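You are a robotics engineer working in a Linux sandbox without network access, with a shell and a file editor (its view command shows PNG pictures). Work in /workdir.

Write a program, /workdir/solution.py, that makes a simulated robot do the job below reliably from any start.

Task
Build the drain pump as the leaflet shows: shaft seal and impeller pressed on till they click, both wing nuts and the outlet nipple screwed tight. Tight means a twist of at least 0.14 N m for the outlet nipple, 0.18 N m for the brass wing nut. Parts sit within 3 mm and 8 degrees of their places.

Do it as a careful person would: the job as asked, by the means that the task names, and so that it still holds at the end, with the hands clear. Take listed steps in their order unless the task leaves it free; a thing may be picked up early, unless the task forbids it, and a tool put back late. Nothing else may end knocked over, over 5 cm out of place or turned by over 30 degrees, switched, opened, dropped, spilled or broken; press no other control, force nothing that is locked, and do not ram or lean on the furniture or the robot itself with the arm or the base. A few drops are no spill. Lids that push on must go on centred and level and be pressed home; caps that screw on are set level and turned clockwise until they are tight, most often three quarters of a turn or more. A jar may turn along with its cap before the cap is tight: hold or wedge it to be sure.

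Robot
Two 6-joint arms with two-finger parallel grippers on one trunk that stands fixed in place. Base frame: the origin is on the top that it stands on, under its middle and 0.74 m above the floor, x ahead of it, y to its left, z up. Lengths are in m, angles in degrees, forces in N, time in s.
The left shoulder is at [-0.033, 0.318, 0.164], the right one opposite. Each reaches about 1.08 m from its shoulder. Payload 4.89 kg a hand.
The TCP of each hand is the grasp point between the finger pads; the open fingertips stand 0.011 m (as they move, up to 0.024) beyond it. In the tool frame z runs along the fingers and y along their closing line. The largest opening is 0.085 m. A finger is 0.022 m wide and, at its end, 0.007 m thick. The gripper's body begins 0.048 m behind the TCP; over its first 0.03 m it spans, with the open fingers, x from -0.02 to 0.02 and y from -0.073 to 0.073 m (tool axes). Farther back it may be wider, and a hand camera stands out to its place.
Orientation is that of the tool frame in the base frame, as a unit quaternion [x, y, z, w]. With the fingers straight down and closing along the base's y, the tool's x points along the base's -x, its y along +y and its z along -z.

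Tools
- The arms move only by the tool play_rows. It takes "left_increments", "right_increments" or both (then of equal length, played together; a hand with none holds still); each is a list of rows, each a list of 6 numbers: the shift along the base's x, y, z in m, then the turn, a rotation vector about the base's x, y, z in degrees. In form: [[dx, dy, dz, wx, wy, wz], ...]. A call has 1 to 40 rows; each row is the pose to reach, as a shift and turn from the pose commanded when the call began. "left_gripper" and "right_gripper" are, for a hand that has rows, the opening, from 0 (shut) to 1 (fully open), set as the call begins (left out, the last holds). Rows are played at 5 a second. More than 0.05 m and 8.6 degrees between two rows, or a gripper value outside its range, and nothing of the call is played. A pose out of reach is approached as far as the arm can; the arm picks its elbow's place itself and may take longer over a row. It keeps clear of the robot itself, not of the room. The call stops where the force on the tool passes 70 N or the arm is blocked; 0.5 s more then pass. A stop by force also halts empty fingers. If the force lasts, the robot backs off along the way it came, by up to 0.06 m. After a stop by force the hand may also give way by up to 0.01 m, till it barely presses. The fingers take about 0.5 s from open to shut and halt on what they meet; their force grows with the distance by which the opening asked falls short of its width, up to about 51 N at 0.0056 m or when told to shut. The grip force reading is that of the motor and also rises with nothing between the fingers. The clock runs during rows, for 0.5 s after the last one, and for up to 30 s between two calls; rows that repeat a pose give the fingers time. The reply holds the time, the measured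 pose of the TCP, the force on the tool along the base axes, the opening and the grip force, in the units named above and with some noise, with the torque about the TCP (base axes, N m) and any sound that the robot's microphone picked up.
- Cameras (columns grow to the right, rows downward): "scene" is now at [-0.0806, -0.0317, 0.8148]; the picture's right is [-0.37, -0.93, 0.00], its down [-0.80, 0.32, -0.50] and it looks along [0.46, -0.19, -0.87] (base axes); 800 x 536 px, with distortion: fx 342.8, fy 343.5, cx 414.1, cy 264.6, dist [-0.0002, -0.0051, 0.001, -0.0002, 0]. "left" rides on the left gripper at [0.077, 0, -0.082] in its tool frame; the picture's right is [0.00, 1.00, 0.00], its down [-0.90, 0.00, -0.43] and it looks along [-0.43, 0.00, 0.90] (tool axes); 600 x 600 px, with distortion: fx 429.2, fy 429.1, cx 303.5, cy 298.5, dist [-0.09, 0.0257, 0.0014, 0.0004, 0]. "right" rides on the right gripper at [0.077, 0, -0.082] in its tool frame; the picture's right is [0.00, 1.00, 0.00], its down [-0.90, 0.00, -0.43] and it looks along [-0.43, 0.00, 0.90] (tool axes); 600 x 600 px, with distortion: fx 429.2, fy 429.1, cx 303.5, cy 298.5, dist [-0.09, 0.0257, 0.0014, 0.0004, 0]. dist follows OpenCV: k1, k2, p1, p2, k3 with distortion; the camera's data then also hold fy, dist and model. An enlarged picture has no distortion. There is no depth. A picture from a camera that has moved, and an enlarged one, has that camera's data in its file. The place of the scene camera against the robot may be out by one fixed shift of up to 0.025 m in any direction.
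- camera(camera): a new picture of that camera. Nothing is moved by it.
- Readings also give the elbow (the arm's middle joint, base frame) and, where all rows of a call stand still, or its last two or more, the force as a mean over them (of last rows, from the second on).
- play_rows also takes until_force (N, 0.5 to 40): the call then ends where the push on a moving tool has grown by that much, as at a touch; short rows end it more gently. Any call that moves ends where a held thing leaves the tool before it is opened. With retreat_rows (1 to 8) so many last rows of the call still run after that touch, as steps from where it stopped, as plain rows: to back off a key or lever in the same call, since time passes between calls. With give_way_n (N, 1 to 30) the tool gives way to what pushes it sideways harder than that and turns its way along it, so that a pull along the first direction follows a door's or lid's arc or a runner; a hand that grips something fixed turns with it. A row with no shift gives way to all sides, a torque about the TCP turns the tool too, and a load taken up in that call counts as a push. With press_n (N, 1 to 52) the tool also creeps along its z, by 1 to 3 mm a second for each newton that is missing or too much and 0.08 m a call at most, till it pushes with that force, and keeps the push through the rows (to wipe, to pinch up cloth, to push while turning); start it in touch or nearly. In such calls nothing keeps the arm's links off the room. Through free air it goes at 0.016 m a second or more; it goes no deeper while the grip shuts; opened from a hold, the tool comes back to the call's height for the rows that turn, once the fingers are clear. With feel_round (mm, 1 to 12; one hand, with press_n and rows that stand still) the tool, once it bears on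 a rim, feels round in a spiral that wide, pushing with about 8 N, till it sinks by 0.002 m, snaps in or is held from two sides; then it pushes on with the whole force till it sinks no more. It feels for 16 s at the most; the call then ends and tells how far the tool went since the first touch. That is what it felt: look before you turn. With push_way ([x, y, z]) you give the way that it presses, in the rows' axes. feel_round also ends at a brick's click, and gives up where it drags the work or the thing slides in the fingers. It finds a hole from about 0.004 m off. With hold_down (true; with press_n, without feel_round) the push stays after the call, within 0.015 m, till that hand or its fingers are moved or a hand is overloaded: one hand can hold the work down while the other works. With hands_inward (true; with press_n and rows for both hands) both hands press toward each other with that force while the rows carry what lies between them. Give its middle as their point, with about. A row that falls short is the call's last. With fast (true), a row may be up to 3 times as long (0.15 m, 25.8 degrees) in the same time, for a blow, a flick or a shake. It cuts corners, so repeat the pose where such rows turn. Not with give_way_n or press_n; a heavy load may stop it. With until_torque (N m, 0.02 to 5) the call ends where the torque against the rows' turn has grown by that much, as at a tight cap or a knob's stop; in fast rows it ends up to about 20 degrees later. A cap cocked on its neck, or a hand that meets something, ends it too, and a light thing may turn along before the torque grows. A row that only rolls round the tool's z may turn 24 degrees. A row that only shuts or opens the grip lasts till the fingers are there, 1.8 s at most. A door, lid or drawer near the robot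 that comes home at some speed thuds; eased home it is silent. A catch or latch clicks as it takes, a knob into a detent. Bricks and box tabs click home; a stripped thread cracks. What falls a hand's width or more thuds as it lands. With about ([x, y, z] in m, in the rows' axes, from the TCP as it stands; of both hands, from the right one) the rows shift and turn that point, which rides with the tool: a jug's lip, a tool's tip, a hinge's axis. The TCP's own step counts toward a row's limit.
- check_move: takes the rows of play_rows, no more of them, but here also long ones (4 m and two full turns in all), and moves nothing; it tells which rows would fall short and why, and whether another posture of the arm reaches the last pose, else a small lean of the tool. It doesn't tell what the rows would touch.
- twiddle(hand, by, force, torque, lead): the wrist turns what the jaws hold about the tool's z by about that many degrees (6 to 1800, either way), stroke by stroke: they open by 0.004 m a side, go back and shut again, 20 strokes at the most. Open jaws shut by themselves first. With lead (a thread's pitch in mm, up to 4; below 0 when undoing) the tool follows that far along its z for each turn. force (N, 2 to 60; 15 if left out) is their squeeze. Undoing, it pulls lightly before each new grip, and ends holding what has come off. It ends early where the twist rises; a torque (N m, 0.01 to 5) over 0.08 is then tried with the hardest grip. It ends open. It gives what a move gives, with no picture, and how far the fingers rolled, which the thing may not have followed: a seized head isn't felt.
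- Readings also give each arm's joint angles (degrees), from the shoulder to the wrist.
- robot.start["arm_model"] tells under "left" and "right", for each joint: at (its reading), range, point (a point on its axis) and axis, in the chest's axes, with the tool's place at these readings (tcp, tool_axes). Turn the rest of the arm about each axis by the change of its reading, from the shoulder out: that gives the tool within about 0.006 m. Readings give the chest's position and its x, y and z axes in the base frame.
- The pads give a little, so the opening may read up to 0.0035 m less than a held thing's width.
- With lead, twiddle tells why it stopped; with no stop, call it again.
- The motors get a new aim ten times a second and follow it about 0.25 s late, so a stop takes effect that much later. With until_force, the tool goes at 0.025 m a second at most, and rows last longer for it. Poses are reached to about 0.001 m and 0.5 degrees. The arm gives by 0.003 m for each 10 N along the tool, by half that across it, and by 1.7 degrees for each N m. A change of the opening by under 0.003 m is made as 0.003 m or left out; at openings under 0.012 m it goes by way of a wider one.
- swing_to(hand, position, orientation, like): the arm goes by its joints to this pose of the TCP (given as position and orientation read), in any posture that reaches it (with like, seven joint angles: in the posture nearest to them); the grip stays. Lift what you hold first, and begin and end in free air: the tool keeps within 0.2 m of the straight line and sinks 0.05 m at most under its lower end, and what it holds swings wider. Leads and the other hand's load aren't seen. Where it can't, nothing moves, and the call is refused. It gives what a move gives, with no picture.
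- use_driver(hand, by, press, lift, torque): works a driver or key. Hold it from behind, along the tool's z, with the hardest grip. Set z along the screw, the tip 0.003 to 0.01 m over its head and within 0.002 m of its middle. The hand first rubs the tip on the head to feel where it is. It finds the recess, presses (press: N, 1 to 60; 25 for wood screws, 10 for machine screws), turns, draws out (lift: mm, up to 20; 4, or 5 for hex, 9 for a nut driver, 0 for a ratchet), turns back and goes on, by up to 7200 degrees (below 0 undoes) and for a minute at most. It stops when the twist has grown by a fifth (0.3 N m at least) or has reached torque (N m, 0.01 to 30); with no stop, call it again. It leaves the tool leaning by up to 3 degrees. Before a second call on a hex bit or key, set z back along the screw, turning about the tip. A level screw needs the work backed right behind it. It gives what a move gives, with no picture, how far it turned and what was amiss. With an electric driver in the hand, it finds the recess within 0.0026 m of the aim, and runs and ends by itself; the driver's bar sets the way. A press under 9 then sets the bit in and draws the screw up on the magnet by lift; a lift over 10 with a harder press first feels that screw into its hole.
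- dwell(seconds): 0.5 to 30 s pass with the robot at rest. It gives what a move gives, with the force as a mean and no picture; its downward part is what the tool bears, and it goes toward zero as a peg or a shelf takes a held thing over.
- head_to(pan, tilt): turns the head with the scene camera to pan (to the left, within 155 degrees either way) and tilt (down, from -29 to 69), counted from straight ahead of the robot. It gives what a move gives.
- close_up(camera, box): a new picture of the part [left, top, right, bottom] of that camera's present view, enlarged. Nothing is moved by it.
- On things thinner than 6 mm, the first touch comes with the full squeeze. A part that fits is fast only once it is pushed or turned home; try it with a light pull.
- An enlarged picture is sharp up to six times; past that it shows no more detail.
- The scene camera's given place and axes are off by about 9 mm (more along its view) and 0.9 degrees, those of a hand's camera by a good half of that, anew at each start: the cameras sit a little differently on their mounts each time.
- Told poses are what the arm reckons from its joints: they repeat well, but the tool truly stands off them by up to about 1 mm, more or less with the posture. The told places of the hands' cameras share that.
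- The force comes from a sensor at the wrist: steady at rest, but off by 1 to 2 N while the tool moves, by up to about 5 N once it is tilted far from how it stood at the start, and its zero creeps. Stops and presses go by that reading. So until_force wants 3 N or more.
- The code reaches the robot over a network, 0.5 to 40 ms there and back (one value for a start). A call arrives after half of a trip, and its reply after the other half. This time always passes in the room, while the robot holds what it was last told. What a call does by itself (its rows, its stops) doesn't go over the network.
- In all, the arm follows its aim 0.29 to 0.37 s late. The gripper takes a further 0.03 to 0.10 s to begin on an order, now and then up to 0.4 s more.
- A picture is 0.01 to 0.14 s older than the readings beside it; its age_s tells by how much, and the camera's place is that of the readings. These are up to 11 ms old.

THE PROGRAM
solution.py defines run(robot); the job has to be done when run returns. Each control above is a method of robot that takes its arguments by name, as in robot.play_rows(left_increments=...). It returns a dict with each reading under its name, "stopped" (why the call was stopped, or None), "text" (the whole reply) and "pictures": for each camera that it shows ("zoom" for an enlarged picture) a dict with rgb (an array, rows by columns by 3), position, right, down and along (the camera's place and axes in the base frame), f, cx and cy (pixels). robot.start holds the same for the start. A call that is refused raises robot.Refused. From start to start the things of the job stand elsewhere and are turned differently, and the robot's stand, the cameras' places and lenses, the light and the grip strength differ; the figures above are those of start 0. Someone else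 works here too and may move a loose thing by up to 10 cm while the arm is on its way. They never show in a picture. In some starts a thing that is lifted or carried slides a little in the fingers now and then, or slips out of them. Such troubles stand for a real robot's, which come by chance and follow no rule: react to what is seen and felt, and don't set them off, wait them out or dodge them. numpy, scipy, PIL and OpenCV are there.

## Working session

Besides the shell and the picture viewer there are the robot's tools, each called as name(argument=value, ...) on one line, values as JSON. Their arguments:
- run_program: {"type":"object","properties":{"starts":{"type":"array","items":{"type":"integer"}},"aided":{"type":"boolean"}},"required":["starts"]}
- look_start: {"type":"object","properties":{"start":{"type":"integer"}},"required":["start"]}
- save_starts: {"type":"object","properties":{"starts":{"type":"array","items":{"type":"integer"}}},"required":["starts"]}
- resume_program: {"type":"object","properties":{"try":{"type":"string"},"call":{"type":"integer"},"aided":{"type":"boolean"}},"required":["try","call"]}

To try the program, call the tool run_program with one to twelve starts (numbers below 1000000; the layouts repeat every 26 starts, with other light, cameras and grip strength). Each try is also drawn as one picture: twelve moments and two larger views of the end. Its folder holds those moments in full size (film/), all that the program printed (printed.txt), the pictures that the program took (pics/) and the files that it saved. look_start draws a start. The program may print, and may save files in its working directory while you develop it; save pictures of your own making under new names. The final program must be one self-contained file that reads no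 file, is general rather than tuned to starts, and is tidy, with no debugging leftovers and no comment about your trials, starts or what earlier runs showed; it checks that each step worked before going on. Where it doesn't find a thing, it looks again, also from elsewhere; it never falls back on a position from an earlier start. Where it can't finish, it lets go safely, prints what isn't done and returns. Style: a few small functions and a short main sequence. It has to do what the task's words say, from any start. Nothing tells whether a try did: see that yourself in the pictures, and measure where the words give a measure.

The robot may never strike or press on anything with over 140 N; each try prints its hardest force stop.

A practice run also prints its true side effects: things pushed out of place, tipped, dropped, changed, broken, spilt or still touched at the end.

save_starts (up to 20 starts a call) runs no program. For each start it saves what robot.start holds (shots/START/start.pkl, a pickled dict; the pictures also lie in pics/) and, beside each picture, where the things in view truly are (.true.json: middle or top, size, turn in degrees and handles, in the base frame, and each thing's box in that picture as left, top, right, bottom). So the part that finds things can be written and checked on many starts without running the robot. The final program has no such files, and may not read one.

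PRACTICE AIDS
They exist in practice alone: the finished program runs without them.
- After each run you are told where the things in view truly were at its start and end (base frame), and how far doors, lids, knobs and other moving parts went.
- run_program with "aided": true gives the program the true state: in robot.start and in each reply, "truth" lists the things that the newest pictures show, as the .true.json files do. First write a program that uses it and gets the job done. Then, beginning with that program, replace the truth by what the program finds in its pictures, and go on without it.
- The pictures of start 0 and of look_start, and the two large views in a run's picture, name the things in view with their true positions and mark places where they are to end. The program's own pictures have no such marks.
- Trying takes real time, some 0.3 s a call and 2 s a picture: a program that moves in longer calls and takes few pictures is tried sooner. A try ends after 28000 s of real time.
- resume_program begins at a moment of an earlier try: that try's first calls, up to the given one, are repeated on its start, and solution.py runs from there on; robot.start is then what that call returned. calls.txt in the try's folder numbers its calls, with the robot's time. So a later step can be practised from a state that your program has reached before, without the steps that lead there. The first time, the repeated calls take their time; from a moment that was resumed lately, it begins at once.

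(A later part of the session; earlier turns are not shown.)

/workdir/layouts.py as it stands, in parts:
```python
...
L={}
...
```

```bash
cd /workdir && cat src/g_find.py src/x_dbg.py src/x_exp.py; cat dev/data.py
```

```text
# ---------------------------------------------------------------- finding the things

def enter(bench, found):
    """Notes a thing that was seen, unless it is known better already."""
    known = [thing for thing in bench.named(found.name) if thing is not bench.pump or found.kind is thing.kind]
    near = min(known, key=lambda thing: apart(thing.pose, found.pose), default=None)
    if near and apart(near.pose, found.pose) < 0.025 + 1.5 * abs(near.doubt - found.doubt):
        better = (found.doubt, -found.score) < (near.doubt, -near.score)
    elif len(known) < bench.loose[found.name]:
        return bench.things.append(found)
    else:
        near = min(known, key=lambda thing: thing.score, default=None)
        better = near and found.score > near.score and found.doubt <= near.doubt
    if better:
        near.pose, near.doubt, near.score = found.pose, found.doubt, found.score


def notice(bench, view, doubt):
    """Notes all the things that a wide view shows."""
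    eye = view.camera[:3, 3]
    shown = view.shows(GROUND) & (norm(GROUND - eye, axis=1) < 1.55 * eye[2])
    bench.glances += shown * (1 if doubt < HEAD_DOUBT else 0.2)
    if shown.sum() < 10:
        return
    area = np.array([GROUND[shown].min(0) - 0.03, GROUND[shown].max(0) + 0.03])[:, :2]
    for kind in KINDS.values():
        if kind.name == 'motor' and bench.pump:
            kind = bench.pump.kind
        if not (kind.circles and bench.loose[kind.name]):
            continue
        for thing in sightings(view, kind, area):
            foot = np.r_[thing.pose[:3, 3], 0]
            if kind.name in ('ring', 'ball') or all(thing_gaps(other, foot) > 0 for other in view.screens):
                view.screens.append(thing.at(thing.pose))
                thing.doubt = doubt
                enter(bench, thing)


def look_with_head(bench, pan):
    """Searches the table with the head's camera."""
    bench.robot.head_to(pan=pan, tilt=69)
    balls = np.vstack([MAST, bench.builder.balls, bench.helper.balls])
    boxes = [(0, 0, 800, 536)] + [(x, y, x + 330, y + 260) for x in (110, 360) for y in (70, 276)]
    views = [View(bench.robot.close_up(camera='scene', box=list(box))['pictures']['zoom'], np.zeros(6), balls) for box in boxes]
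    leaflet = leaflet_in(views[0], *bench.named('leaflet'))
    for view in views[1:]:
        view.screens = [leaflet.at(leaflet.pose)] if leaflet else []
        notice(bench, view, HEAD_DOUBT)
    if leaflet:
        leaflet.doubt = HEAD_DOUBT
        enter(bench, leaflet)


def look_with_hand(bench, arm):
    """Searches what a hand's camera shows."""
    view = bench.look(arm)
    for known in bench.named('leaflet'):
        leaflet = known.doubt > HAND_DOUBT and len(view.outline(known)[0]) > 60 and leaflet_in(view, known)
        if leaflet:
            known.pose, known.doubt = leaflet.pose, HAND_DOUBT
        view.screens.append(Thing(known.kind, known.pose))
    notice(bench, view, HAND_DOUBT)


def viewpoint(bench, arm, thing, distance, avoid=()):
    """A plan to point a hand's camera at a thing, from another side than the poses in avoid."""
    yaws = [yaw for yaw in range(0, 360, 15)
            if all(norm(difference(pose, spin(yaw) @ DOWN)[3:]) > 65 for pose in avoid)]
    tilts, aim = (0, 15, -15, 30, -28), frame(-CAMERA - SIGHT * distance)
    options = [frame(thing.middle) @ spin(yaw) @ DOWN @ frame(turn=(0, -tilt, 0)) @ aim for yaw in yaws for tilt in tilts]
    sight = np.pad(CAMERA + np.arange(0.05, distance - 0.06, 0.02)[:, None] * SIGHT, ((0, 0), (0, 1)))
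    return yaws and choose(bench, arm, [[backed(pose), pose] for pose in options], np.tile(np.abs(tilts), len(yaws)) / 30,
                           arm.width if arm.held else OPEN, np.vstack([sight, arm.load]), [thing])


def go(bench, plan, pose, width=None):
    make_way(bench, plan)
    travel(bench, plan.arm, pose, None if plan.arm.held else width)


def visit(bench, thing):
    """Searches round a thing's supposed place with the hand that gets there best."""
    for distance in (0.42, 0.33, 0.5):
        plans = [viewpoint(bench, arm, thing, distance) for arm in (bench.builder, bench.helper)]
        plans = [(plan.cost + (plan.arm is bench.helper), k) + (plan,) for k, plan in enumerate(plans) if plan]
        if plans:
            plan = min(plans)[-1]
            go(bench, plan, plan.poses[-1], OPEN)
            return look_with_hand(bench, plan.arm)


def missing(bench):
    return [name for name, count in bench.loose.items() if name not in ('leaflet', 'board') and len(bench.named(name)) < count]


def survey(bench, hint=None):
    """Looks about, first near the hint, till every part is found and has been seen from a hand."""
    for _ in range(40):
        vague = sorted((t for t in bench.things if t.doubt > HAND_DOUBT), key=lambda t: t.name not in ('motor', 'leaflet'))
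        if vague and 'motor' not in missing(bench):
            visit(bench, vague[0])
            if vague[0].doubt > HAND_DOUBT and vague[0].name == 'leaflet':
                vague[0].doubt = HAND_DOUBT
            elif vague[0].doubt > HAND_DOUBT:
                bench.things.remove(vague[0])
        elif missing(bench):
            anchors = [hint] if hint is not None else [thing.pose[:3, 3] for thing in bench.things] + [(0.3, -0.2, 0)]
            balls = np.pad(GROUND + 0.02 * UP, ((0, 0), (0, 1)))
            taken = np.min([ball_gaps(balls, np.vstack([MAST, bench.builder.balls[:1], bench.helper.balls[:1]]))]
                           + [thing_gaps(thing, balls) for thing in bench.named('leaflet')], 0) < 0.01
            spot = GROUND[(bench.glances + 6 * cdist(GROUND, anchors).min(1) + 99 * taken).argmin()]
            visit(bench, Thing(KINDS['ball'], frame(spot)))
            bench.glances += 0.5 * (norm(GROUND - spot, axis=1) < 0.07)
        else:
            return
    raise Trouble('found no ' + ' or '.join(missing(bench)))


def lose(bench, thing):
    """Forgets where a thing was, and searches for it again."""
    if thing in bench.things:
        bench.things.remove(thing)
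    bench.glances[:] = 0
    survey(bench, thing.pose[:3, 3] * (1, 1, 0))
import pickle
LOG=[]
def overlay(view,*things,name=None):
    im=np.clip((view.rgb/255.)**0.7*255,0,255).astype(np.uint8).copy()
    for t in things:
        for u in view.outline(t)[1]: cv2.circle(im,(int(u[0]*8),int(u[1]*8)),8,(255,0,255),-1,cv2.LINE_AA,3)
    if name: cv2.imwrite(name+'.jpg',im[...,::-1])
    return im
def P(pose): return '(%.1f %.1f %.1f | %.1f lean %.1f)'%(*(pose[:3,3]*1000),heading(pose),min(lean(pose),180-lean(pose)))

class Spy:
    def __init__(s,r): s.r=r; s.start=r.start; s.Refused=r.Refused; s.truth=r.start.get('truth',[]); s.n=0
    def __getattr__(s,k):
        def f(**a):
            o=getattr(s.r,k)(**a); s.n+=1
            if o.get('pictures') and 'truth' in o: s.truth=o['truth']
            return o
        return f
SH={'motor':MOTOR,'shaft seal':SEAL,'impeller':IMPELLER,'ring':RING,'housing':HOUSING,'nut':NUT,'ball':BALL,'nipple':NIPPLE}
def true(arm,name,k=0):
    t=[t for t in arm.robot.truth if t['name'].endswith(name)][k]
    pose=frame((t['centre'][0],t['centre'][1],t['foot_top_z'][0]),(0,0,t['yaw']))
    if name=='housing': pose=pose@frame((0,0.0215,0))
    return Thing(name,SH[name],pose)
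def tell(arm,name):
    for t in arm.robot.truth:
        if t['name'].endswith(name): print('   truth',t['name'],t['centre'],t['foot_top_z'],t['yaw'],t['tilt'])
def say(arm,tag):
    r=arm.reply; s=r['text']; i=s.lower().find('sound')
    print('%-9s t=%.0f %s w=%.1f g=%.0f F=%s T=%s %s %s'%(tag,r['clock'],P(arm.pose),arm.width*1000,arm.reading('grip_force'),arm.reading('wrist_force'),arm.reading('ft_torque'),r['stopped'] or '',s[i:i+90].split('\n')[0] if i>=0 else ''))
def goto(arm,goal,width=None,z=0.2):
    def lifted(p,zz):
        o=p.copy(); o[2,3]=max(zz,p[2,3]); return o
    q=[arm.joints]
    if apart(arm.pose,goal)>0.02 or z!=0.2:
        for p in (lifted(arm.pose,z),lifted(goal,z)): q.append(joints_for(arm.hand,p)[0])
    q.append(joints_for(arm.hand,goal)[0]); q=[a for a in q if np.isfinite(a).all()] if np.isfinite(q[-1]).all() else 1/0
    arm.follow(np.vstack([np.linspace(a,b,int(abs(b-a).max()*2)+2) for a,b in zip(q,q[1:])]),width)
def with_roll(arm,pos,roll,turns=None):
    best=None
    for a in (turns if turns is not None else range(0,360,5)):
        p=pos@spin(a)@DOWN; q=joints_for(arm.hand,p)[0]
        if np.isfinite(q).all() and (best is None or abs(q[5]-roll)<best[0]): best=(abs(q[5]-roll),p)
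    return best[1]
def centred(tool,point,dist):
    o=tool.copy(); o[:3,3]=point-tool[:3,:3]@(CAMERA+SIGHT*dist); return o
def calibrate(arm,thing):
    mid=thing.pose[:3,3]+UP*0.06; views=[]
    for roll,dist in ((-150,0.26),(-60,0.2),(30,0.26),(120,0.2)):
        goto(arm,centred(with_roll(arm,thing.pose,roll),mid,dist),OPEN,z=0.15)
        views.append(arm.look(mid,0.1))
    pts=[]
    for v in views:
        t=Thing('m',thing.shape,thing.pose); s=slide(v,t,0.016); fit([v],t,(3,2,2)); pts.append(v.project(carry(t.pose,thing.shape.edges[::8,:3])))
    from scipy.optimize import least_squares
    def res(x):
        arm.mount[:]=x[:6]; pose=displaced(thing.pose,np.r_[x[6:8],0,0,0,x[8]])
        return np.r_[np.concatenate([(v.project(carry(pose,thing.shape.edges[::8,:3]))-p).ravel()/20 for v,p in zip(views,pts)]),x[:3]/.006,x[3:6]/.6]
    x=least_squares(res,np.zeros(9),x_scale=[.001]*3+[.3]*3+[.001,.001,1]).x; res(x); thing.pose=displaced(thing.pose,np.r_[x[6:8],0,0,0,x[8]])
    print('coarse',x.round(4))
    s=fit(views,thing,(4,3,2,1.5,1,1,.7,.5,.5),STANDING,(.01,.01,.01,1,1,1)); print('mount',arm.mount.round(4),s,P(thing.pose))
    overlay(views[1],thing,name='cal')
    return views
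def measure(arm,thing,radius,tag,z=0.01,freedom=STANDING,turns=(0,),reach=0.004):
    v=arm.look(thing.pose[:3,3]+UP*z,radius)
    if reach: slide(v,thing,reach,turns)
    s=fit([v],thing,(1.5,1,1,.7,.5,.4),freedom); print('  seen',tag,P(thing.pose),'share %.2f'%s); overlay(v,thing,name=tag); return v
def pick(arm,name,tipz,width,turns=None,roll=0,k=0,squeeze=None,radius=0.03,thing=None):
    t=thing or true(arm,name,k)
    for _ in range(2):
        g=with_roll(arm,t.pose@rise(tipz+fingertips(width)),roll,turns)
        goto(arm,rise(0.07)@g,min(width+0.025,OPEN)); arm.look()
        c=[true(arm,name,j) for j in range(sum(x['name'].endswith(name) for x in arm.robot.truth))]
        t2=min(c,key=lambda a:apart(a.pose,t.pose))
        if apart(t2.pose,t.pose)<0.01: break
        t=t2; print('moved')
    measure(arm,t,radius,name.split()[-1]+'_table')
    g=with_roll(arm,t.pose@rise(tipz+fingertips(width)),arm.joints[5],turns)
    arm.line(rise(0.015)@g); arm.settle(g,0.005); say(arm,'down')
    arm.grip(0 if squeeze is None else width-squeeze); say(arm,'grip')
    held=inv(arm.pose)@t.pose; held[1,3]=0
    arm.lift(0.06,0.01); say(arm,'lift')
    t.pose=arm.pose@held; print('  expect',P(t.pose))
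    measure(arm,t,radius,name.split()[-1]+'_held',freedom=(.003,.003,.002,3,3,5),reach=0.002); tell(arm,name)
    return t,inv(arm.pose)@t.pose

def begin(robot):
    robot=Spy(robot); R,L=Arm(robot,'right'),Arm(robot,'left')
    R.mount[:]=[-0.0037,0.00547,-0.01169,-0.74963,-0.07322,-0.05988]
    return R,L,Thing('motor',MOTOR,frame((.3478,-.4162,0),(0,0,39.1)))
def at(motor,held,z,roll=0,turns=None,xy=(0,0)):
    return min((motor.pose@frame((*xy,z))@spin(a)@inv(held) for a in (turns or range(0,360,5))),key=lambda p:abs(np.nan_to_num(joints_for('right',p)[0,5],nan=999)-roll))
def snap(arm,point,r,name,*things): overlay(arm.look(point,r),*things,name=name)
def push(R,force,n=8,**k):
    R.play(np.zeros((n,6)),press_n=force,**k); say(R,'press%d'%force)
def extra(R):
    s=R.reply['text']; print('     TEXT',[l for l in s.split('\n') if not l.startswith(('left','right_','chest','head','clock','right joints'))])
import pickle,glob,cv2,numpy as np,sys
sys.path.insert(0,'/workdir')
from layouts import L
def lib(*names):
    g={}
    for n in names: exec(compile(open(f'/workdir/src/{n}.py').read(),n,'exec'),g)
    return g
def undist(p):
    if 'dist' not in p: return p
    K=np.array([[p['f'],0,p['cx']],[0,p['fy'],p['cy']],[0,0,1]]); K2=K.copy(); K2[1,1]=p['f']
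    q=dict(p); q['rgb']=cv2.undistort(p['rgb'],K,np.array(p['dist']),None,K2); return q
SURV={int(f.split('start')[1].split('/')[0]):f for f in glob.glob('/workdir/runs/00[89]_start*/survey.pkl')}
def survey(s):
    import kin
    st=pickle.load(open(f'/workdir/shots/{s}/start.pkl','rb')); q={}; out=[]
    qof=lambda h,p:kin.ik(h,p,kin.down(np.array(0.)))[0]
    for h in kin.SIDE: q[h]=qof(h,np.array(st[h+'_position'])*[1,1,0]+[0,0,.39])
    q1=q['right'][0]
    for i,(k,p,r) in enumerate(pickle.load(open(SURV[s],'rb'))[0]):
        if k=='right': q[k]=qof(k,[.44,-.42,.39]); q[k][0]=q1; q[k][5]=(-135,-45,45,135)[i-5]
        if k=='left': q[k][5]=(0,80)[i-9]
        out.append((k,undist(p),{h+'_joint angles':np.insert(q[h],2,0) for h in q}))
    return out
def truth(s,name): return [t for t in L[s] if t['name'].endswith(name)]
def mkview(g,k,p,r):
    q={h:np.delete(np.array(r[h+'_joint angles'],float),2) for h in ('left','right')}
    B={h:g['body'](h,q[h],0.085)[0] for h in q}; tool=None
    if k in B: tool=g['links'](k,q[k])[-1][0]; B[k]=B[k][:38]
    return g['View'](p,np.zeros(6),np.vstack([*B.values(),g['MAST']]),tool,0.085)
def tpose(g,t):
    pose=g['frame']((*t['centre'][:2],t['foot_top_z'][0]),(0,0,t['yaw']))
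    return pose@g['frame']({'housing':(0,0.0215,0),'board':(.04,0,0)}.get(t['name'].split()[-1],(0,0,0)))
def tr(s,name):
    return truth(s,{'ring':'sealing ring'}.get(name,name))
```

```bash
cd /workdir && cat src/mk.sh; cat src/a_geo.py src/b_shapes.py; cat layouts.py mont.py; cat start0/pics/000_scene.true.json 2>/dev/null | head -60
```

```text
cd /workdir/src; cat a_geo.py b_shapes.py c_see.py d_kin.py e_arm.py x_dbg.py x_exp.py $1 > ../solution.py
"""Builds the drain pump from its leaflet: seal, impeller, ring, housing, wing nuts, ball, nipple."""
import copy
import itertools
import re
from typing import NamedTuple

import cv2
import numpy as np
from scipy.ndimage import gaussian_filter1d
from scipy.sparse.csgraph import dijkstra
from scipy.spatial import ConvexHull
from scipy.spatial.distance import cdist
from scipy.spatial.transform import Rotation

MM = 0.001
UP = np.array([0.0, 0.0, 1.0])
inv = np.linalg.inv
norm = np.linalg.norm


class Trouble(Exception):
    """A step did not go as it should."""


# ---------------------------------------------------------------- poses (4 x 4 matrices)

def frame(shift=(0, 0, 0), turn=(0, 0, 0)):
    """The pose with this shift (m) and this rotation vector (degrees)."""
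    pose = np.eye(4)
    pose[:3, :3] = Rotation.from_rotvec(turn, degrees=True).as_matrix()
    pose[:3, 3] = shift
    return pose


def rise(height):
    return frame((0, 0, height))


def spin(degrees):
    return frame(turn=(0, 0, degrees))


def carry(pose, points):
    return points @ pose[:3, :3].T + pose[:3, 3]


def heading(pose):
    return np.degrees(np.arctan2(pose[1, 0], pose[0, 0]))


def lean(pose):
    return np.degrees(np.arccos(min(pose[2, 2], 1.0)))


def upright(pose):
    return frame(pose[:3, 3], (0, 0, heading(pose)))


def apart(a, b):
    """The distance between two poses, seen from above."""
    return norm(a[:2, 3] - b[:2, 3])


def difference(start, goal):
    """The row (shift and rotation vector in base axes) that leads from one pose to others."""
    turn = Rotation.from_matrix(goal[..., :3, :3] @ start[:3, :3].T).as_rotvec(degrees=True)
    return np.concatenate([goal[..., :3, 3] - start[:3, 3], turn], -1)


def displaced(pose, row):
    moved = frame(turn=row[3:]) @ pose
    moved[:3, 3] = pose[:3, 3] + row[:3]
    return moved


def dot(a, b):
    return (a * b).sum(-1)


DOWN = frame(turn=(180, 0, 0))

# ---------------------------------------------------------------- shapes of the things

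def post(r, z0, z1, x=0, y=0):
    return x, y, 0, 0, r, z0, z1


def block(x0, x1, y0, y1, z0, z1):
    return (x0 + x1) / 2, (y0 + y1) / 2, (x1 - x0) / 2, (y1 - y0) / 2, 0, z0, z1


def rim(r, z, x=0, y=0, arc=(0, 360)):
    """Points on a level circle, each with its tangent."""
    count = int(np.clip(2 * r, 16, 48) * (arc[1] - arc[0]) / 360)
    a = np.radians(np.linspace(*arc, count, endpoint=False))
    return np.c_[x + r * np.cos(a), y + r * np.sin(a), z + 0 * a, -np.sin(a), np.cos(a), 0 * a]


def line(*corners):
    """Points on a chain of straight edges, each with its tangent."""
    parts = []
    for a, b in zip(np.array(corners[:-1], float), np.array(corners[1:], float)):
        points = np.linspace(a, b, int(np.clip(norm(b - a) / 2, 3, 14)) + 2)[1:-1]
        parts.append(np.c_[points, 0 * points + (b - a) / norm(b - a)])
    return np.vstack(parts)


def rectangle(x0, x1, y0, y1, z):
    return line((x0, y0, z), (x1, y0, z), (x1, y1, z), (x0, y1, z), (x0, y0, z))


def on_panel(x, up):
    """A point of the leaflet's slanted sheet."""
    return x, 0.47 * up - 95, 0.89 * up


def hidden(solids, points, eye):
    """Which points have one of the upright solids between them and the eye."""
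    way = (eye - points) / norm(eye - points, axis=1, keepdims=True) + 1e-9
    covered, skin = np.zeros(len(points), bool), 0.4 * MM
    for x, y, half_x, half_y, r, z0, z1 in solids:
        offset = points - (x, y, (z0 + z1) / 2)
        half = np.array([half_x + r, half_y + r, (z1 - z0) / 2]) - skin
        ends = np.stack([(-half - offset) / way, (half - offset) / way])
        near, far = np.maximum(ends.min(0).max(1), 0), ends.max(0).min(1)
        if r:
            flat = dot(way[:, :2], way[:, :2])
            middle = -dot(offset[:, :2], way[:, :2]) / flat
            chord = np.sqrt(np.maximum(middle ** 2 - (dot(offset[:, :2], offset[:, :2]) - (r - skin) ** 2) / flat, 0))
            near, far = np.maximum(near, middle - chord), np.minimum(far, middle + chord)
        covered |= far > near
    return covered


class Shape:
    """Edges, round walls and solids of a thing, or its radius as a ball, in mm from the middle of its foot."""

    def __init__(self, edges=(), walls=(), solids=(), ball=0):
        self.ball = ball * MM
        self.edges = np.vstack([np.zeros((0, 6)), *edges]) * [MM, MM, MM, 1, 1, 1]
        self.walls = np.reshape(walls, (-1, 7)) * MM
        self.solids = np.reshape(solids, (-1, 7)) * MM

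    @property
    def radius(self):
        return norm(self.edges[:, :2], axis=1).max()

    def plus(self, other, place):
        """This shape with another one that stands on it, unturned, at a place."""
        x, y, z = place
        both = Shape()
        both.edges = np.vstack([self.edges, other.edges + (x, y, z, 0, 0, 0)])
        both.walls = np.vstack([self.walls, other.walls + (x, y, 0, 0, 0, z, z)])
        both.solids = np.vstack([self.solids, other.solids + (x, y, 0, 0, 0, z, z)])
        return both

    def outline(self, eye):
        """The edge points and tangents that an eye at this place of the shape's frame sees."""
        if self.ball:
            axes = np.linalg.svd([eye - self.ball * UP])[2][[1, 2, 0]]
            return (self.edges[:, :3] - self.ball * UP) @ axes + self.ball * UP, self.edges[:, 3:] @ axes
        edges = [self.edges]
        for x, y, _, _, r, z0, z1 in self.walls:
            bearing = np.arctan2(eye[1] - y, eye[0] - x)
            spread = np.arccos(min(r / np.hypot(eye[0] - x, eye[1] - y), 1))
            for a in (bearing - spread, bearing + spread):
                edges.append([(x + r * np.cos(a), y + r * np.sin(a), z, 0, 0, 1) for z in np.linspace(z0, z1, 10)[1:-1]])
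        edges = np.vstack(edges)
        edges = edges[~hidden(self.solids, edges[:, :3], eye)]
        return edges[:, :3], edges[:, 3:]


SIDES = (-1, 1)
STUD, OUTLET = 52.4, -56.5
MOTOR = Shape(
    [rim(2.1, 93.7), rim(23.7, 74.2), rim(11.4, 74.2), rim(23.7, 65.4), rectangle(-70, 70, -55, 55, 6),
     line((32, -22, 49.4), (32, 45, 49.4), (-32, 45, 49.4), (-32, -22, 49.4))]
    + [rim(33.2, z, arc=arc) for z in (59.6, 65.4) for arc in ((20, 160), (200, 340))]
    + [rim(2, 111, s * STUD) for s in SIDES]
    + [rim(11, 65.4, s * STUD, arc=(90 - 90 * s - 90, 90 - 90 * s + 90)) for s in SIDES]
    + [line((s * 32, t * 11, 65.4), (s * STUD, t * 11, 65.4)) for s in SIDES for t in SIDES]
    + [line((s * 21.1, -24, 55.5), (s * 21.1, -52.4, 55.5), (s * 24.2, -52.4, 55.5), (s * 24.2, -24, 55.5))
       for s in SIDES],
    [post(2.95, 75, 93), post(2.9, 66, 99, -STUD), post(2.9, 66, 99, STUD)],
    [block(-70, 70, -55, 55, 0, 6), block(-32, 32, -22, 45, 6, 49.4), block(-24.2, 24.2, -52.4, -22, 6, 55.5),
     post(25, 49, 60), post(33.2, 59.6, 65.4), block(-62, 62, -11, 11, 59.6, 65.4), post(23.7, 65.4, 74.2),
     post(2.9, 74, 93.7), post(2.9, 65, 111, -STUD), post(2.9, 65, 111, STUD)])
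SEAL = Shape([rim(10, 0)] + [rim(r, 12) for r in (10, 7.58, 4.97, 3.46)], [post(10, 0, 12)], [post(10, 0, 12)])
IMPELLER = Shape(
    [rim(21.2, 0), rim(21.2, 2.7), rim(6.55, 13.15)]
    + [line(*carry(spin(a), np.array([(7, s * 1.2, 12.9), (20.9, s * 1.2, 12.9)])))
       for a in range(0, 360, 60) for s in SIDES],
    [], [post(21.2, 0, 2.7), post(6.55, 0, 13.15)])
RING = Shape([rim(29.3, 2.5), rim(24.3, 2.5)], [],
             [post(2.5, 0, 2, *carry(spin(a), np.array([26.8, 0, 0]))[:2]) for a in range(0, 360, 30)])
HOUSING = Shape(
    [rim(29.4, 0), rim(29.4, 31.2), rim(15.1, 57.5), rim(10.85, 57.5),
     rim(12.5, 42, y=OUTLET), rim(9.05, 42, y=OUTLET), rim(16.2, 31.2, y=OUTLET)]
    + [rim(r, z, s * STUD) for r, z in ((8.15, 0), (8.15, 31.2), (3.3, 31.2)) for s in SIDES],
    [post(29.4, 2, 31), post(14.5, 32, 50), post(12.5, 4, 28, y=OUTLET)] + [post(8.15, 2, 31, s * STUD) for s in SIDES],
    [post(29.4, 0, 31.2), post(14.5, 31, 57.5), post(12.5, 0, 42, y=OUTLET), post(16.2, 29, 31.2, y=OUTLET),
     block(-46, 46, -1, 1, 0, 27.6), block(-10, 10, -47, -23, 2, 22)] + [post(8.15, 0, 31.2, s * STUD) for s in SIDES])
NUT = Shape(
    [rim(7.35, 0), rim(3.47, 10), rim(7.35, 10, arc=(20, 160)), rim(7.35, 10, arc=(200, 340))]
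    + [line((s * 6, t * 1.4, 10), (s * 10.2, t * 1.4, 18.1), (s * 14.2, t * 1.4, 18.1)) for s in SIDES for t in SIDES],
    [post(7.35, 0, 10)], [post(7.35, 0, 10), block(-15.5, -8.5, -1.4, 1.4, 6, 17), block(8.5, 15.5, -1.4, 1.4, 6, 17)])
BALL = Shape([rim(8, 8)], [], [post(8, 0, 16)], ball=8)
NIPPLE = Shape([rim(16.9, 0), rim(16.8, 13.8), rim(8.19, 39.9), rim(5.94, 39.9)],
               [post(17, 0, 13.8), post(9.3, 17, 35)], [post(16.8, 0, 13.8), post(8.5, 13, 39.5)])
BOARD = Shape([rectangle(-110, 30, -40, 40, 9), rim(7.5, 17), rim(4, 17)], [],
              [block(-110, 30, -40, 40, 0, 9), block(-86, -54, -34, 34, 9, 19), post(7.5, 9, 17)])
LEAFLET = Shape(
    [line(on_panel(-x, b), on_panel(x, b)) for x, b in ((210, 0), (203, 94), (203, 182), (203, 268), (210, 297))]
    + [line(on_panel(x, a), on_panel(x, b))
       for x, a, b in ((-210, 0, 297), (-101, 94, 268), (0, 7, 268), (101, 94, 268), (210, 0, 297))],
    [], [block(-210, 210, on_panel(0, b + 33)[1] - 1, 47 if b else 97, 0.89 * b, 0.89 * (b + 33)) for b in range(0, 297, 33)])
PRINT = np.array([[mark == '.' for mark in row] for row in reversed("""
............................
###########.................
............#......#........
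......#.....##.....#........
.......................#....
..###....##.....##.....##...
.####..####...........###...
..###...#####.####..........
........#####...#..#........
.....##............##.....#.
..##............#......#....
..##.....##.....##.....##...
..###....##.....##.....##...
..###....##......###...##...
.................###........
.....##...........#####.....
.....####.........#####.....
.....####.........#####.....
....#####.........#####.....
....######........#####.....""".split())], np.float32)


class Kind(NamedTuple):
    """period: the turn that leaves it as it was (0: round). circles: radius and height (mm) of edges round its axis.
    skin: such a circle on it, where the logarithms of red over green and green over blue lie within tint.
    grain: the pixel (mm) of the search for it. needs: the least score of a match. floor: its usual height."""
    name: str
    shape: Shape
    period: int
    circles: tuple
    skin: tuple
    tint: tuple
    grain: float
    needs: float
    floor: float = 0.0
    count: int = 1


GREY = (-0.25, 0.25, -0.25, 0.25)
KINDS = {kind.name: kind for kind in (
    Kind('leaflet', LEAFLET, 360, (), (), GREY, 6, 0),
    Kind('board', BOARD, 360, ((7.5, 17), (4, 17)), (20, 9), (0.05, 0.5, 0.1, 0.8), 1.5, 0.52),
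    Kind('motor', MOTOR, 360, ((11.4, 74), (23.7, 74), (33.2, 63)), (18, 74), GREY, 2, 0.44),
    Kind('housing', HOUSING, 360, ((10.9, 57), (15.1, 57), (29.4, 31)), (24, 31), GREY, 2, 0.5),
    Kind('impeller', IMPELLER, 60, ((21.2, 2),), (14, 5), (-1.5, -0.15, -1.5, -0.15), 2, 0.45),
    Kind('ring', RING, 0, ((24.3, 2.5), (29.3, 2.5)), (26.8, 4), (0.4, 2, -0.3, 0.5), 2, 0.45, floor=0.019),
    Kind('nipple', NIPPLE, 0, ((5.9, 40), (16.8, 10)), (13, 14), GREY, 1.5, 0.5),
    Kind('ball', BALL, 0, ((8, 8),), (3, 8), (0.3, 1.5, 0.4, 2.5), 2, 0.62),
    Kind('nut', NUT, 180, ((3.5, 10), (7.5, 8)), (7, 8), (-0.05, 0.45, 0.2, 1.8), 1.5, 0.45, count=2),
    Kind('seal', SEAL, 0, ((4.5, 12), (7.6, 12), (10.3, 9)), (7, 12), GREY, 1.2, 0.52))}


class Thing:
    """A thing at a pose that may be off by doubt (m); score tells how well it matched a picture."""

    def __init__(self, kind, pose, doubt=0.0, score=0.0):
        self.kind, self.name, self.shape = kind, kind.name, kind.shape
        self.pose, self.doubt, self.score = pose, doubt, score

    @property
    def middle(self):
        return carry(self.pose, UP * self.shape.edges[:, 2].mean())

    @property
    def balls(self):
        """Points on its edges, as balls without size."""
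        return np.pad(carry(self.pose, self.shape.edges[::4, :3]), ((0, 0), (0, 1)))

    def at(self, pose):
        twin = copy.copy(self)
        twin.pose = pose
        return twin
import pickle,json,glob,numpy as np
L={}
for s in range(26):
    th={}
    for f in glob.glob(f'/workdir/shots/{s}/pics/*.true.json'):
        for x in json.load(open(f))['things']:
            th[(x['name'],tuple(x['centre']))]=x
    for f in glob.glob(f'/workdir/runs/00[89]_start{s}/survey.pkl'):
        for x in pickle.load(open(f,'rb'))[1]: th[(x['name'],tuple(x['centre']))]=x
    L[s]=list(th.values())
if __name__=='__main__':
    from PIL import Image, ImageDraw
    W=Image.new('RGB',(1400,1300),'white'); d=ImageDraw.Draw(W)
    P=lambda x,y:(500-y*1000,950-x*1000)
    col={'motor':'black','ring':'red','housing':'gray','ball':'orange','seal':'purple','impeller':'blue','nut':'olive','nipple':'green'}
    for c in ((0.06,0.42),(0.06,-0.42),(0,0)):
        for r in ((0.075,0.2,0.25) if c[0] else (0.05,)):
            u,v=P(*c); d.ellipse([u-r*1000,v-r*1000,u+r*1000,v+r*1000],outline='black')
    for s in L:
        print(s,len(L[s]),end=' | ')
        for x in L[s]:
            n=x['name'].split()[-1]; c=x['centre']
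            if n in col:
                u,v=P(c[0],c[1]); d.ellipse([u-4,v-4,u+4,v+4],fill=col[n]); d.text((u+5,v-5),str(s),fill=col[n])
            if n=='leaflet':
                a=np.radians(x['yaw']); e=np.array([np.cos(a),np.sin(a)])*0.21
                d.line([P(*(c[:2]+e)),P(*(c[:2]-e))],fill='lightgray')
    W.save('v/lay.png')
import sys
from PIL import Image, ImageDraw
def mont(fs,out,cols=3,size=500):
    rows=(len(fs)+cols-1)//cols
    W=Image.new('RGB',(cols*size,rows*size))
    for i,f in enumerate(fs):
        im=Image.open(f).convert('RGB') if isinstance(f,str) else Image.fromarray(f)
        s=size/max(im.size); im=im.resize((int(im.size[0]*s),int(im.size[1]*s)),Image.LANCZOS)
        if isinstance(f,str): ImageDraw.Draw(im).text((3,3),'/'.join(f.split('/')[-3:])[-50:],fill=(255,255,0))
        W.paste(im,((i%cols)*size,(i//cols)*size))
    W.save(out)
if __name__=='__main__':
    mont(sys.argv[4:],sys.argv[1],int(sys.argv[2]),int(sys.argv[3]))
```

View /workdir/start0/pics/000_scene.png

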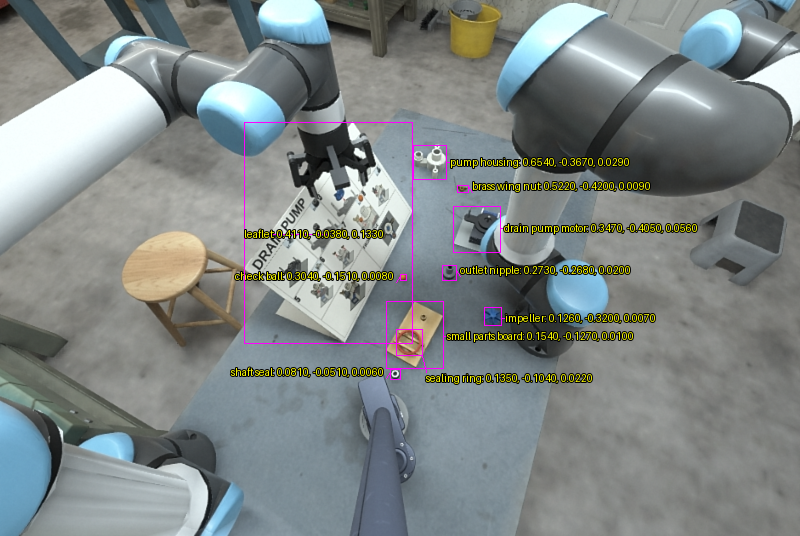

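```bash
cd /workdir && ls runs; cat src/y.py; for r in 023 024 025; do echo == $r; cut -c1-170 runs/${r}_start7/printed.txt | tail -45; done
```

```text
003_start0
004_start0
005_start0
006_start0
007_start11
007_start4
007_start8
008_start10
008_start11
008_start13
008_start15
008_start19
008_start25
008_start3
008_start8
009_start0
009_start1
009_start12
009_start17
009_start21
009_start23
009_start4
009_start5
010_start7
011_start7
012_start7
013_start7
014_start7
015_start7
016_start7
017_start7
018_start7
019_start7
020_start7
021_start7
022_start7
023_start7
024_start7
025_start7
def run(robot):
    R,L,motor=begin(robot)
    t,held=pick(R,'motor',0.0665,0.0474,radius=0.09,turns=(0,180),thing=motor)
    R.play(np.zeros((4,6))); say(R,'weigh')
    goal=frame((0.27,-0.62,0.0),(0,0,100))@inv(held)
    R.line(rise(0.06)@goal,0.015); say(R,'over'); R.line(rise(0.004)@goal,0.01); R.lift(-0.008,0.001,until_force=6); say(R,'set')
    R.grip(0.08); R.lift(0.12); R.look(); tell(R,'motor')
== 023
  seen nipple_table (373.6 -572.0 0.0 | -0.0 lean 0.0) share 0.67
down      t=439 (372.9 -572.1 41.5 | 130.5 lean 0.5) w=44.2 g=0 F=[0.6 0.3 0.6] T=[-0.04  0.1   0.01]  
grip      t=440 (373.0 -572.1 41.6 | 130.5 lean 0.5) w=17.9 g=40 F=[0.3 0.4 0.9] T=[-0.05  0.03  0.  ]  
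lift      t=443 (372.9 -571.9 101.4 | 130.5 lean 0.5) w=17.9 g=39 F=[0.3 0.3 0. ] T=[-0.03  0.03  0.01]  
  expect (373.0 -572.2 59.8 | -0.0 lean 0.0)
  seen nipple_held (373.0 -572.3 60.1 | -0.0 lean 0.3) share 0.91
   truth outlet nipple [0.372, -0.572, 0.08] [0.06, 0.1] -144.0 0
(-0.7 -0.0 41.3 | 130.5 lean 0.2)
  seen motor_n (350.2 -418.4 0.0 | 40.7 lean 0.0) share 0.64
z114.0    t=455 (387.6 -461.5 155.3 | -49.3 lean 0.1) w=17.9 g=40 F=[0.6 0.4 1.2] T=[0.04 0.09 0.  ] stopped in row 6 (right hand): the force on the tool changed by as mu
z111.7    t=459 (386.8 -461.7 153.0 | 130.8 lean 0.8) w=17.6 g=40 F=[-0.5  1.  -8.3] T=[-0.44  0.15 -0.01]  
     []
z111.4    t=467 (387.6 -462.2 152.7 | 130.7 lean 0.9) w=17.6 g=40 F=[ 4.5 -1.   0.5] T=[-0.44  0.03  0.01]  
     []
z110.7    t=474 (387.3 -462.4 152.0 | 131.0 lean 0.9) w=17.6 g=40 F=[ 2.5 -0.9  0.4] T=[-0.45  0.17  0.04]  
     []
z109.6    t=482 (387.7 -461.9 150.9 | 130.9 lean 0.9) w=17.6 g=40 F=[ 2.1 -0.8  0.4] T=[-0.47  0.09  0.06]  
     []
z108.6    t=490 (387.8 -461.9 149.9 | 130.9 lean 0.9) w=17.9 g=40 F=[ 1.9 -1.6  0.6] T=[-0.64  0.27  0.07]  
     []
z107.4    t=497 (388.0 -461.9 148.7 | 140.5 lean 1.3) w=17.6 g=39 F=[0.9 1.6 1.5] T=[-0.06  0.23 -0.19] stopped in row 13 (right hand): the torque grew by the amount aske
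     []
lean on   t=498 (388.1 -462.0 148.5 | 140.7 lean 1.5) w=17.6 g=40 F=[-2.6  2.7 17. ] T=[-0.07  0.4  -0.18]  
132 z107.0 0.24 [ 0.2  2.2 14.9] 0.0176 []
122 z106.6 0.43 [ 0.1  3.1 15.4] 0.0176 []
112 z105.9 0.28 [-1.4  2.3 14.4] 0.0179 []
101 z105.3 0.15 [-1.7  3.  13.5] 0.0179 []
   truth drain pump motor [0.35, -0.42, 0.056] [0.0, 0.111] 39.0 0
   truth outlet nipple [0.387, -0.463, 0.124] [0.103, 0.144] 21.0 3
92 z105.1 0.43 [ 1.2  0.2 10.7] 0.0176 []
82 z104.8 0.28 [-1.3  2.8 12.1] 0.0179 []
71 z104.6 0.18 [-0.3  2.  11.4] 0.0176 []
62 z104.3 0.44 [-0.6  0.6  9. ] 0.0176 []
   truth drain pump motor [0.35, -0.42, 0.056] [0.0, 0.111] 39.0 0
   truth outlet nipple [0.387, -0.463, 0.124] [0.103, 0.144] 21.0 3
52 z104.0 0.34 [-0.2  1.9  8.7] 0.0179 []
42 z103.7 0.22 [-1.1  1.2  8.4] 0.0176 []
32 z103.5 0.46 [-0.8  1.4  6.3] 0.0176 []
21 z103.1 0.29 [-3.1 -1.2  6.6] 0.0179 []
   truth drain pump motor [0.35, -0.42, 0.056] [0.0, 0.111] 39.0 0
   truth outlet nipple [0.387, -0.463, 0.124] [0.103, 0.144] 21.0 3
12 z102.8 0.2 [-3.9 -1.1  6.1] 0.0176 []
2 z102.7 0.45 [1.3 0.7 5.3] 0.0176 []
   truth outlet nipple [0.387, -0.463, 0.124] [0.103, 0.145] 19.0 3
   truth drain pump motor [0.352, -0.418, 0.056] [0.0, 0.111] 37.0 0
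== 024
  seen nut_held (406.4 -650.0 59.3 | 129.2 lean 0.1) share 0.82
   truth brass wing nut [0.39, -0.383, 0.112] [0.103, 0.121] 173.0 0
   truth brass wing nut [0.405, -0.65, 0.069] [0.06, 0.078] 130.0 0
  seen motor_n (349.9 -415.6 0.0 | 38.8 lean 0.0) share 0.56
z108.5    t=339 (309.3 -449.6 135.3 | -56.5 lean 0.3) w=14.7 g=40 F=[0.5 0.5 0.6] T=[-0.06  0.12  0.02] stopped in row 10 (right hand): the force on the tool changed by a
z107.7    t=348 (309.7 -448.8 134.5 | -8.1 lean 0.4) w=14.7 g=40 F=[-4.4  3.1  6.4] T=[-0.11  0.14  0.02]  
z107.8    t=349 (309.7 -448.8 134.6 | -8.1 lean 0.3) w=14.7 g=40 F=[ 1.4  0.6 -5.9] T=[-0.17  0.11 -0.03]  
  seen motor_d (350.2 -415.9 0.0 | 38.5 lean 0.0) share 0.64
   truth pump housing [0.363, -0.433, 0.101] [0.07, 0.132] 38.0 2
-31.2
   z106.8 148 [-0.09  0.23  0.02] [-6.6 -1.1  1. ]  []
   z105.9 148 [-0.06  0.08  0.03] [-5.4 -1.5  0.8]  []
   z105.2 148 [-0.06  0.13  0.02] [-5.7 -2.   0.9]  []
   z105.1 148 [0.03 0.21 0.02] [-4.8 -2.2  0.6]  []
   z105.0 148 [-0.05  0.14  0.03] [-5.6 -1.6  0.7]  []
   z104.8 148 [-0.26  0.2   0.07] [-5.2 -0.9  0.5]  []
   z104.8 28 [-0.06  0.05 -0.09] [0.  0.7 1.1] STOP []
   ramp [0.05, 0.07, 0.04, 0.05, 0.09, 0.06, 0.04, 0.03, 0.05, 0.0, 0.03, 0.03, 0.01, 0.07, 0.05, 0.05, 0.03] z103.9 []
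   truth brass wing nut [0.39, -0.384, 0.112] [0.103, 0.121] 173.0 0
   truth brass wing nut [0.309, -0.449, 0.114] [0.105, 0.123] -179.0 0
   truth pump housing [0.363, -0.433, 0.1] [0.07, 0.131] 38.0 1
  seen motor_d (350.0 -416.1 0.0 | 38.7 lean 0.0) share 0.69
   truth pump housing [0.363, -0.433, 0.1] [0.07, 0.131] 38.0 1
-167.6
   z102.2 -166 [-0.11  0.05 -0.32] [1.5 1.2 1.1] STOP []
   ramp [0.2, 0.27, 0.3, 0.35] z101.6 []
   truth brass wing nut [0.39, -0.384, 0.112] [0.102, 0.121] 144.0 0
   truth brass wing nut [0.308, -0.448, 0.114] [0.105, 0.123] -178.0 0
   truth pump housing [0.363, -0.433, 0.1] [0.07, 0.131] 38.0 1
  seen motor_d (349.4 -415.9 0.0 | 37.9 lean 0.0) share 0.68
   truth pump housing [0.363, -0.433, 0.1] [0.07, 0.131] 38.0 1
-16.8
   z104.2 -14 [-0.03  0.06 -0.12] [1.3 0.3 1.5] STOP []
   ramp [0.06, 0.09, 0.1, 0.1, 0.1, 0.1, 0.07, 0.11, 0.1, 0.1, 0.1, 0.11, 0.1, 0.1, 0.1, 0.12, 0.09, 0.13, 0.06, 0.1, 0.09, 0.13] z103.5 []
   truth brass wing nut [0.391, -0.384, 0.112] [0.103, 0.121] 146.0 0
   truth brass wing nut [0.308, -0.448, 0.113] [0.104, 0.122] 5.0 0
   truth pump housing [0.362, -0.433, 0.1] [0.07, 0.13] 37.0 1
  seen motor_d (349.8 -415.6 0.0 | 37.6 lean 0.0) share 0.72
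   truth pump housing [0.362, -0.433, 0.1] [0.07, 0.13] 37.0 1
-135.1
   z102.0 -136 [-0.11 -0.01  0.26] [-0.2  0.   0.8] STOP []
   ramp [0.51] z101.8 []
   truth brass wing nut [0.391, -0.385, 0.112] [0.103, 0.121] 137.0 0
   truth brass wing nut [0.304, -0.441, 0.113] [0.104, 0.122] 0.0 0
   truth pump housing [0.359, -0.431, 0.1] [0.07, 0.13] 32.0 1
== 025
  seen motor_table (347.8 -416.3 0.0 | 39.1 lean 0.0) share 0.91
down      t=18 (348.0 -416.8 88.7 | -140.7 lean 0.1) w=73.3 g=0 F=[0.1 0.  0.2] T=[0.01 0.01 0.  ]  
grip      t=20 (347.5 -416.5 88.5 | -141.0 lean 0.2) w=46.7 g=39 F=[-1.4  1.   0.4] T=[-0.08 -0.13  0.11]  
lift      t=22 (347.1 -416.7 148.2 | -141.0 lean 0.2) w=46.7 g=39 F=[-0.2 -0.2 -9.8] T=[ 0.03  0.02 -0.01]  
  expect (347.3 -416.4 59.7 | 39.1 lean 0.0)
  seen motor_held (347.4 -416.6 60.4 | 39.1 lean 0.1) share 0.85
   truth drain pump motor [0.347, -0.416, 0.115] [0.06, 0.171] 39.0 0
weigh     t=24 (347.1 -416.7 148.1 | -141.0 lean 0.2) w=46.7 g=40 F=[  0.   -0.3 -10. ] T=[ 0.04  0.03 -0.01]  
over      t=28 (270.3 -620.2 148.0 | -80.0 lean 0.2) w=46.7 g=39 F=[ 0.3  0.  -9.3] T=[-0.01  0.07  0.01]  
set       t=32 (269.5 -620.4 88.4 | -80.2 lean 0.5) w=46.7 g=39 F=[-0.1 -0.3 -9.1] T=[0.03 0.01 0.  ] stopped in row 8 (right hand): the force on the tool changed by as m
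   truth drain pump motor [0.269, -0.62, 0.056] [0.0, 0.111] 100.0 0
```

```bash
cd /workdir && python3 - <<'E'
from layouts import L
import numpy as np
for s in L:
    print(s, [(t['name'].split()[-1], t['foot_top_z'][0], t.get('tilt')) for t in L[s] if (abs(t['foot_top_z'][0])>0.0015 or t.get('tilt',0)>1) and 'ring' not in t['name']], [t['foot_top_z'][0] for t in L[s] if 'ring' in t['name']], len(L[s]), sorted(set(t['name'].split()[-1] for t in L[s])^{'motor','ring','housing','ball','seal','impeller','nut','nipple','board','leaflet'}), sum('nut' in t['name'] for t in L[s]))
print(L[0][0])
E
cat runs/025_start7/calls.txt | tail -5; ls runs/025_start7
```

```text
0 [] [0.019] 11 [] 2
1 [] [0.019] 10 ['board'] 2
2 [] [0.019] 11 [] 2
3 [] [0.019] 11 [] 2
4 [] [0.019] 9 ['board', 'leaflet'] 2
5 [] [0.019] 10 ['board'] 2
6 [] [0.019] 11 [] 2
7 [] [0.019] 10 ['board'] 2
8 [] [0.019] 11 [] 2
9 [] [0.019] 11 [] 2
10 [] [0.019] 9 ['board', 'leaflet'] 2
11 [] [0.019] 10 ['board'] 2
12 [] [0.019] 10 ['board'] 2
13 [] [0.019] 10 ['board'] 2
14 [] [0.019] 10 ['board'] 2
15 [] [0.019] 10 ['board'] 2
16 [] [0.019] 11 [] 2
17 [] [0.019] 10 ['board'] 2
18 [] [0.019] 11 [] 2
19 [] [0.019] 11 [] 2
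20 [] [0.019] 11 [] 2
21 [] [0.019] 11 [] 2
22 [] [0.019] 10 ['board'] 2
23 [('ball', 0.009, 0)] [0.019] 11 [] 2
24 [] [0.019] 11 [] 2
25 [] [0.019] 10 ['board'] 2
{'name': 'drain pump motor', 'centre': [0.347, -0.405, 0.056], 'size': [0.14, 0.11, 0.111], 'yaw': 48.0, 'tilt': 0, 'foot_top_z': [0.0, 0.111]}
15 29.6 s play_rows
16 31.7 s play_rows
17 33.2 s play_rows
18 35.4 s play_rows
19 35.5 s close_up
calls.txt
film
film.png
motor_held.jpg
motor_table.jpg
pics
printed.txt
solution.py
```

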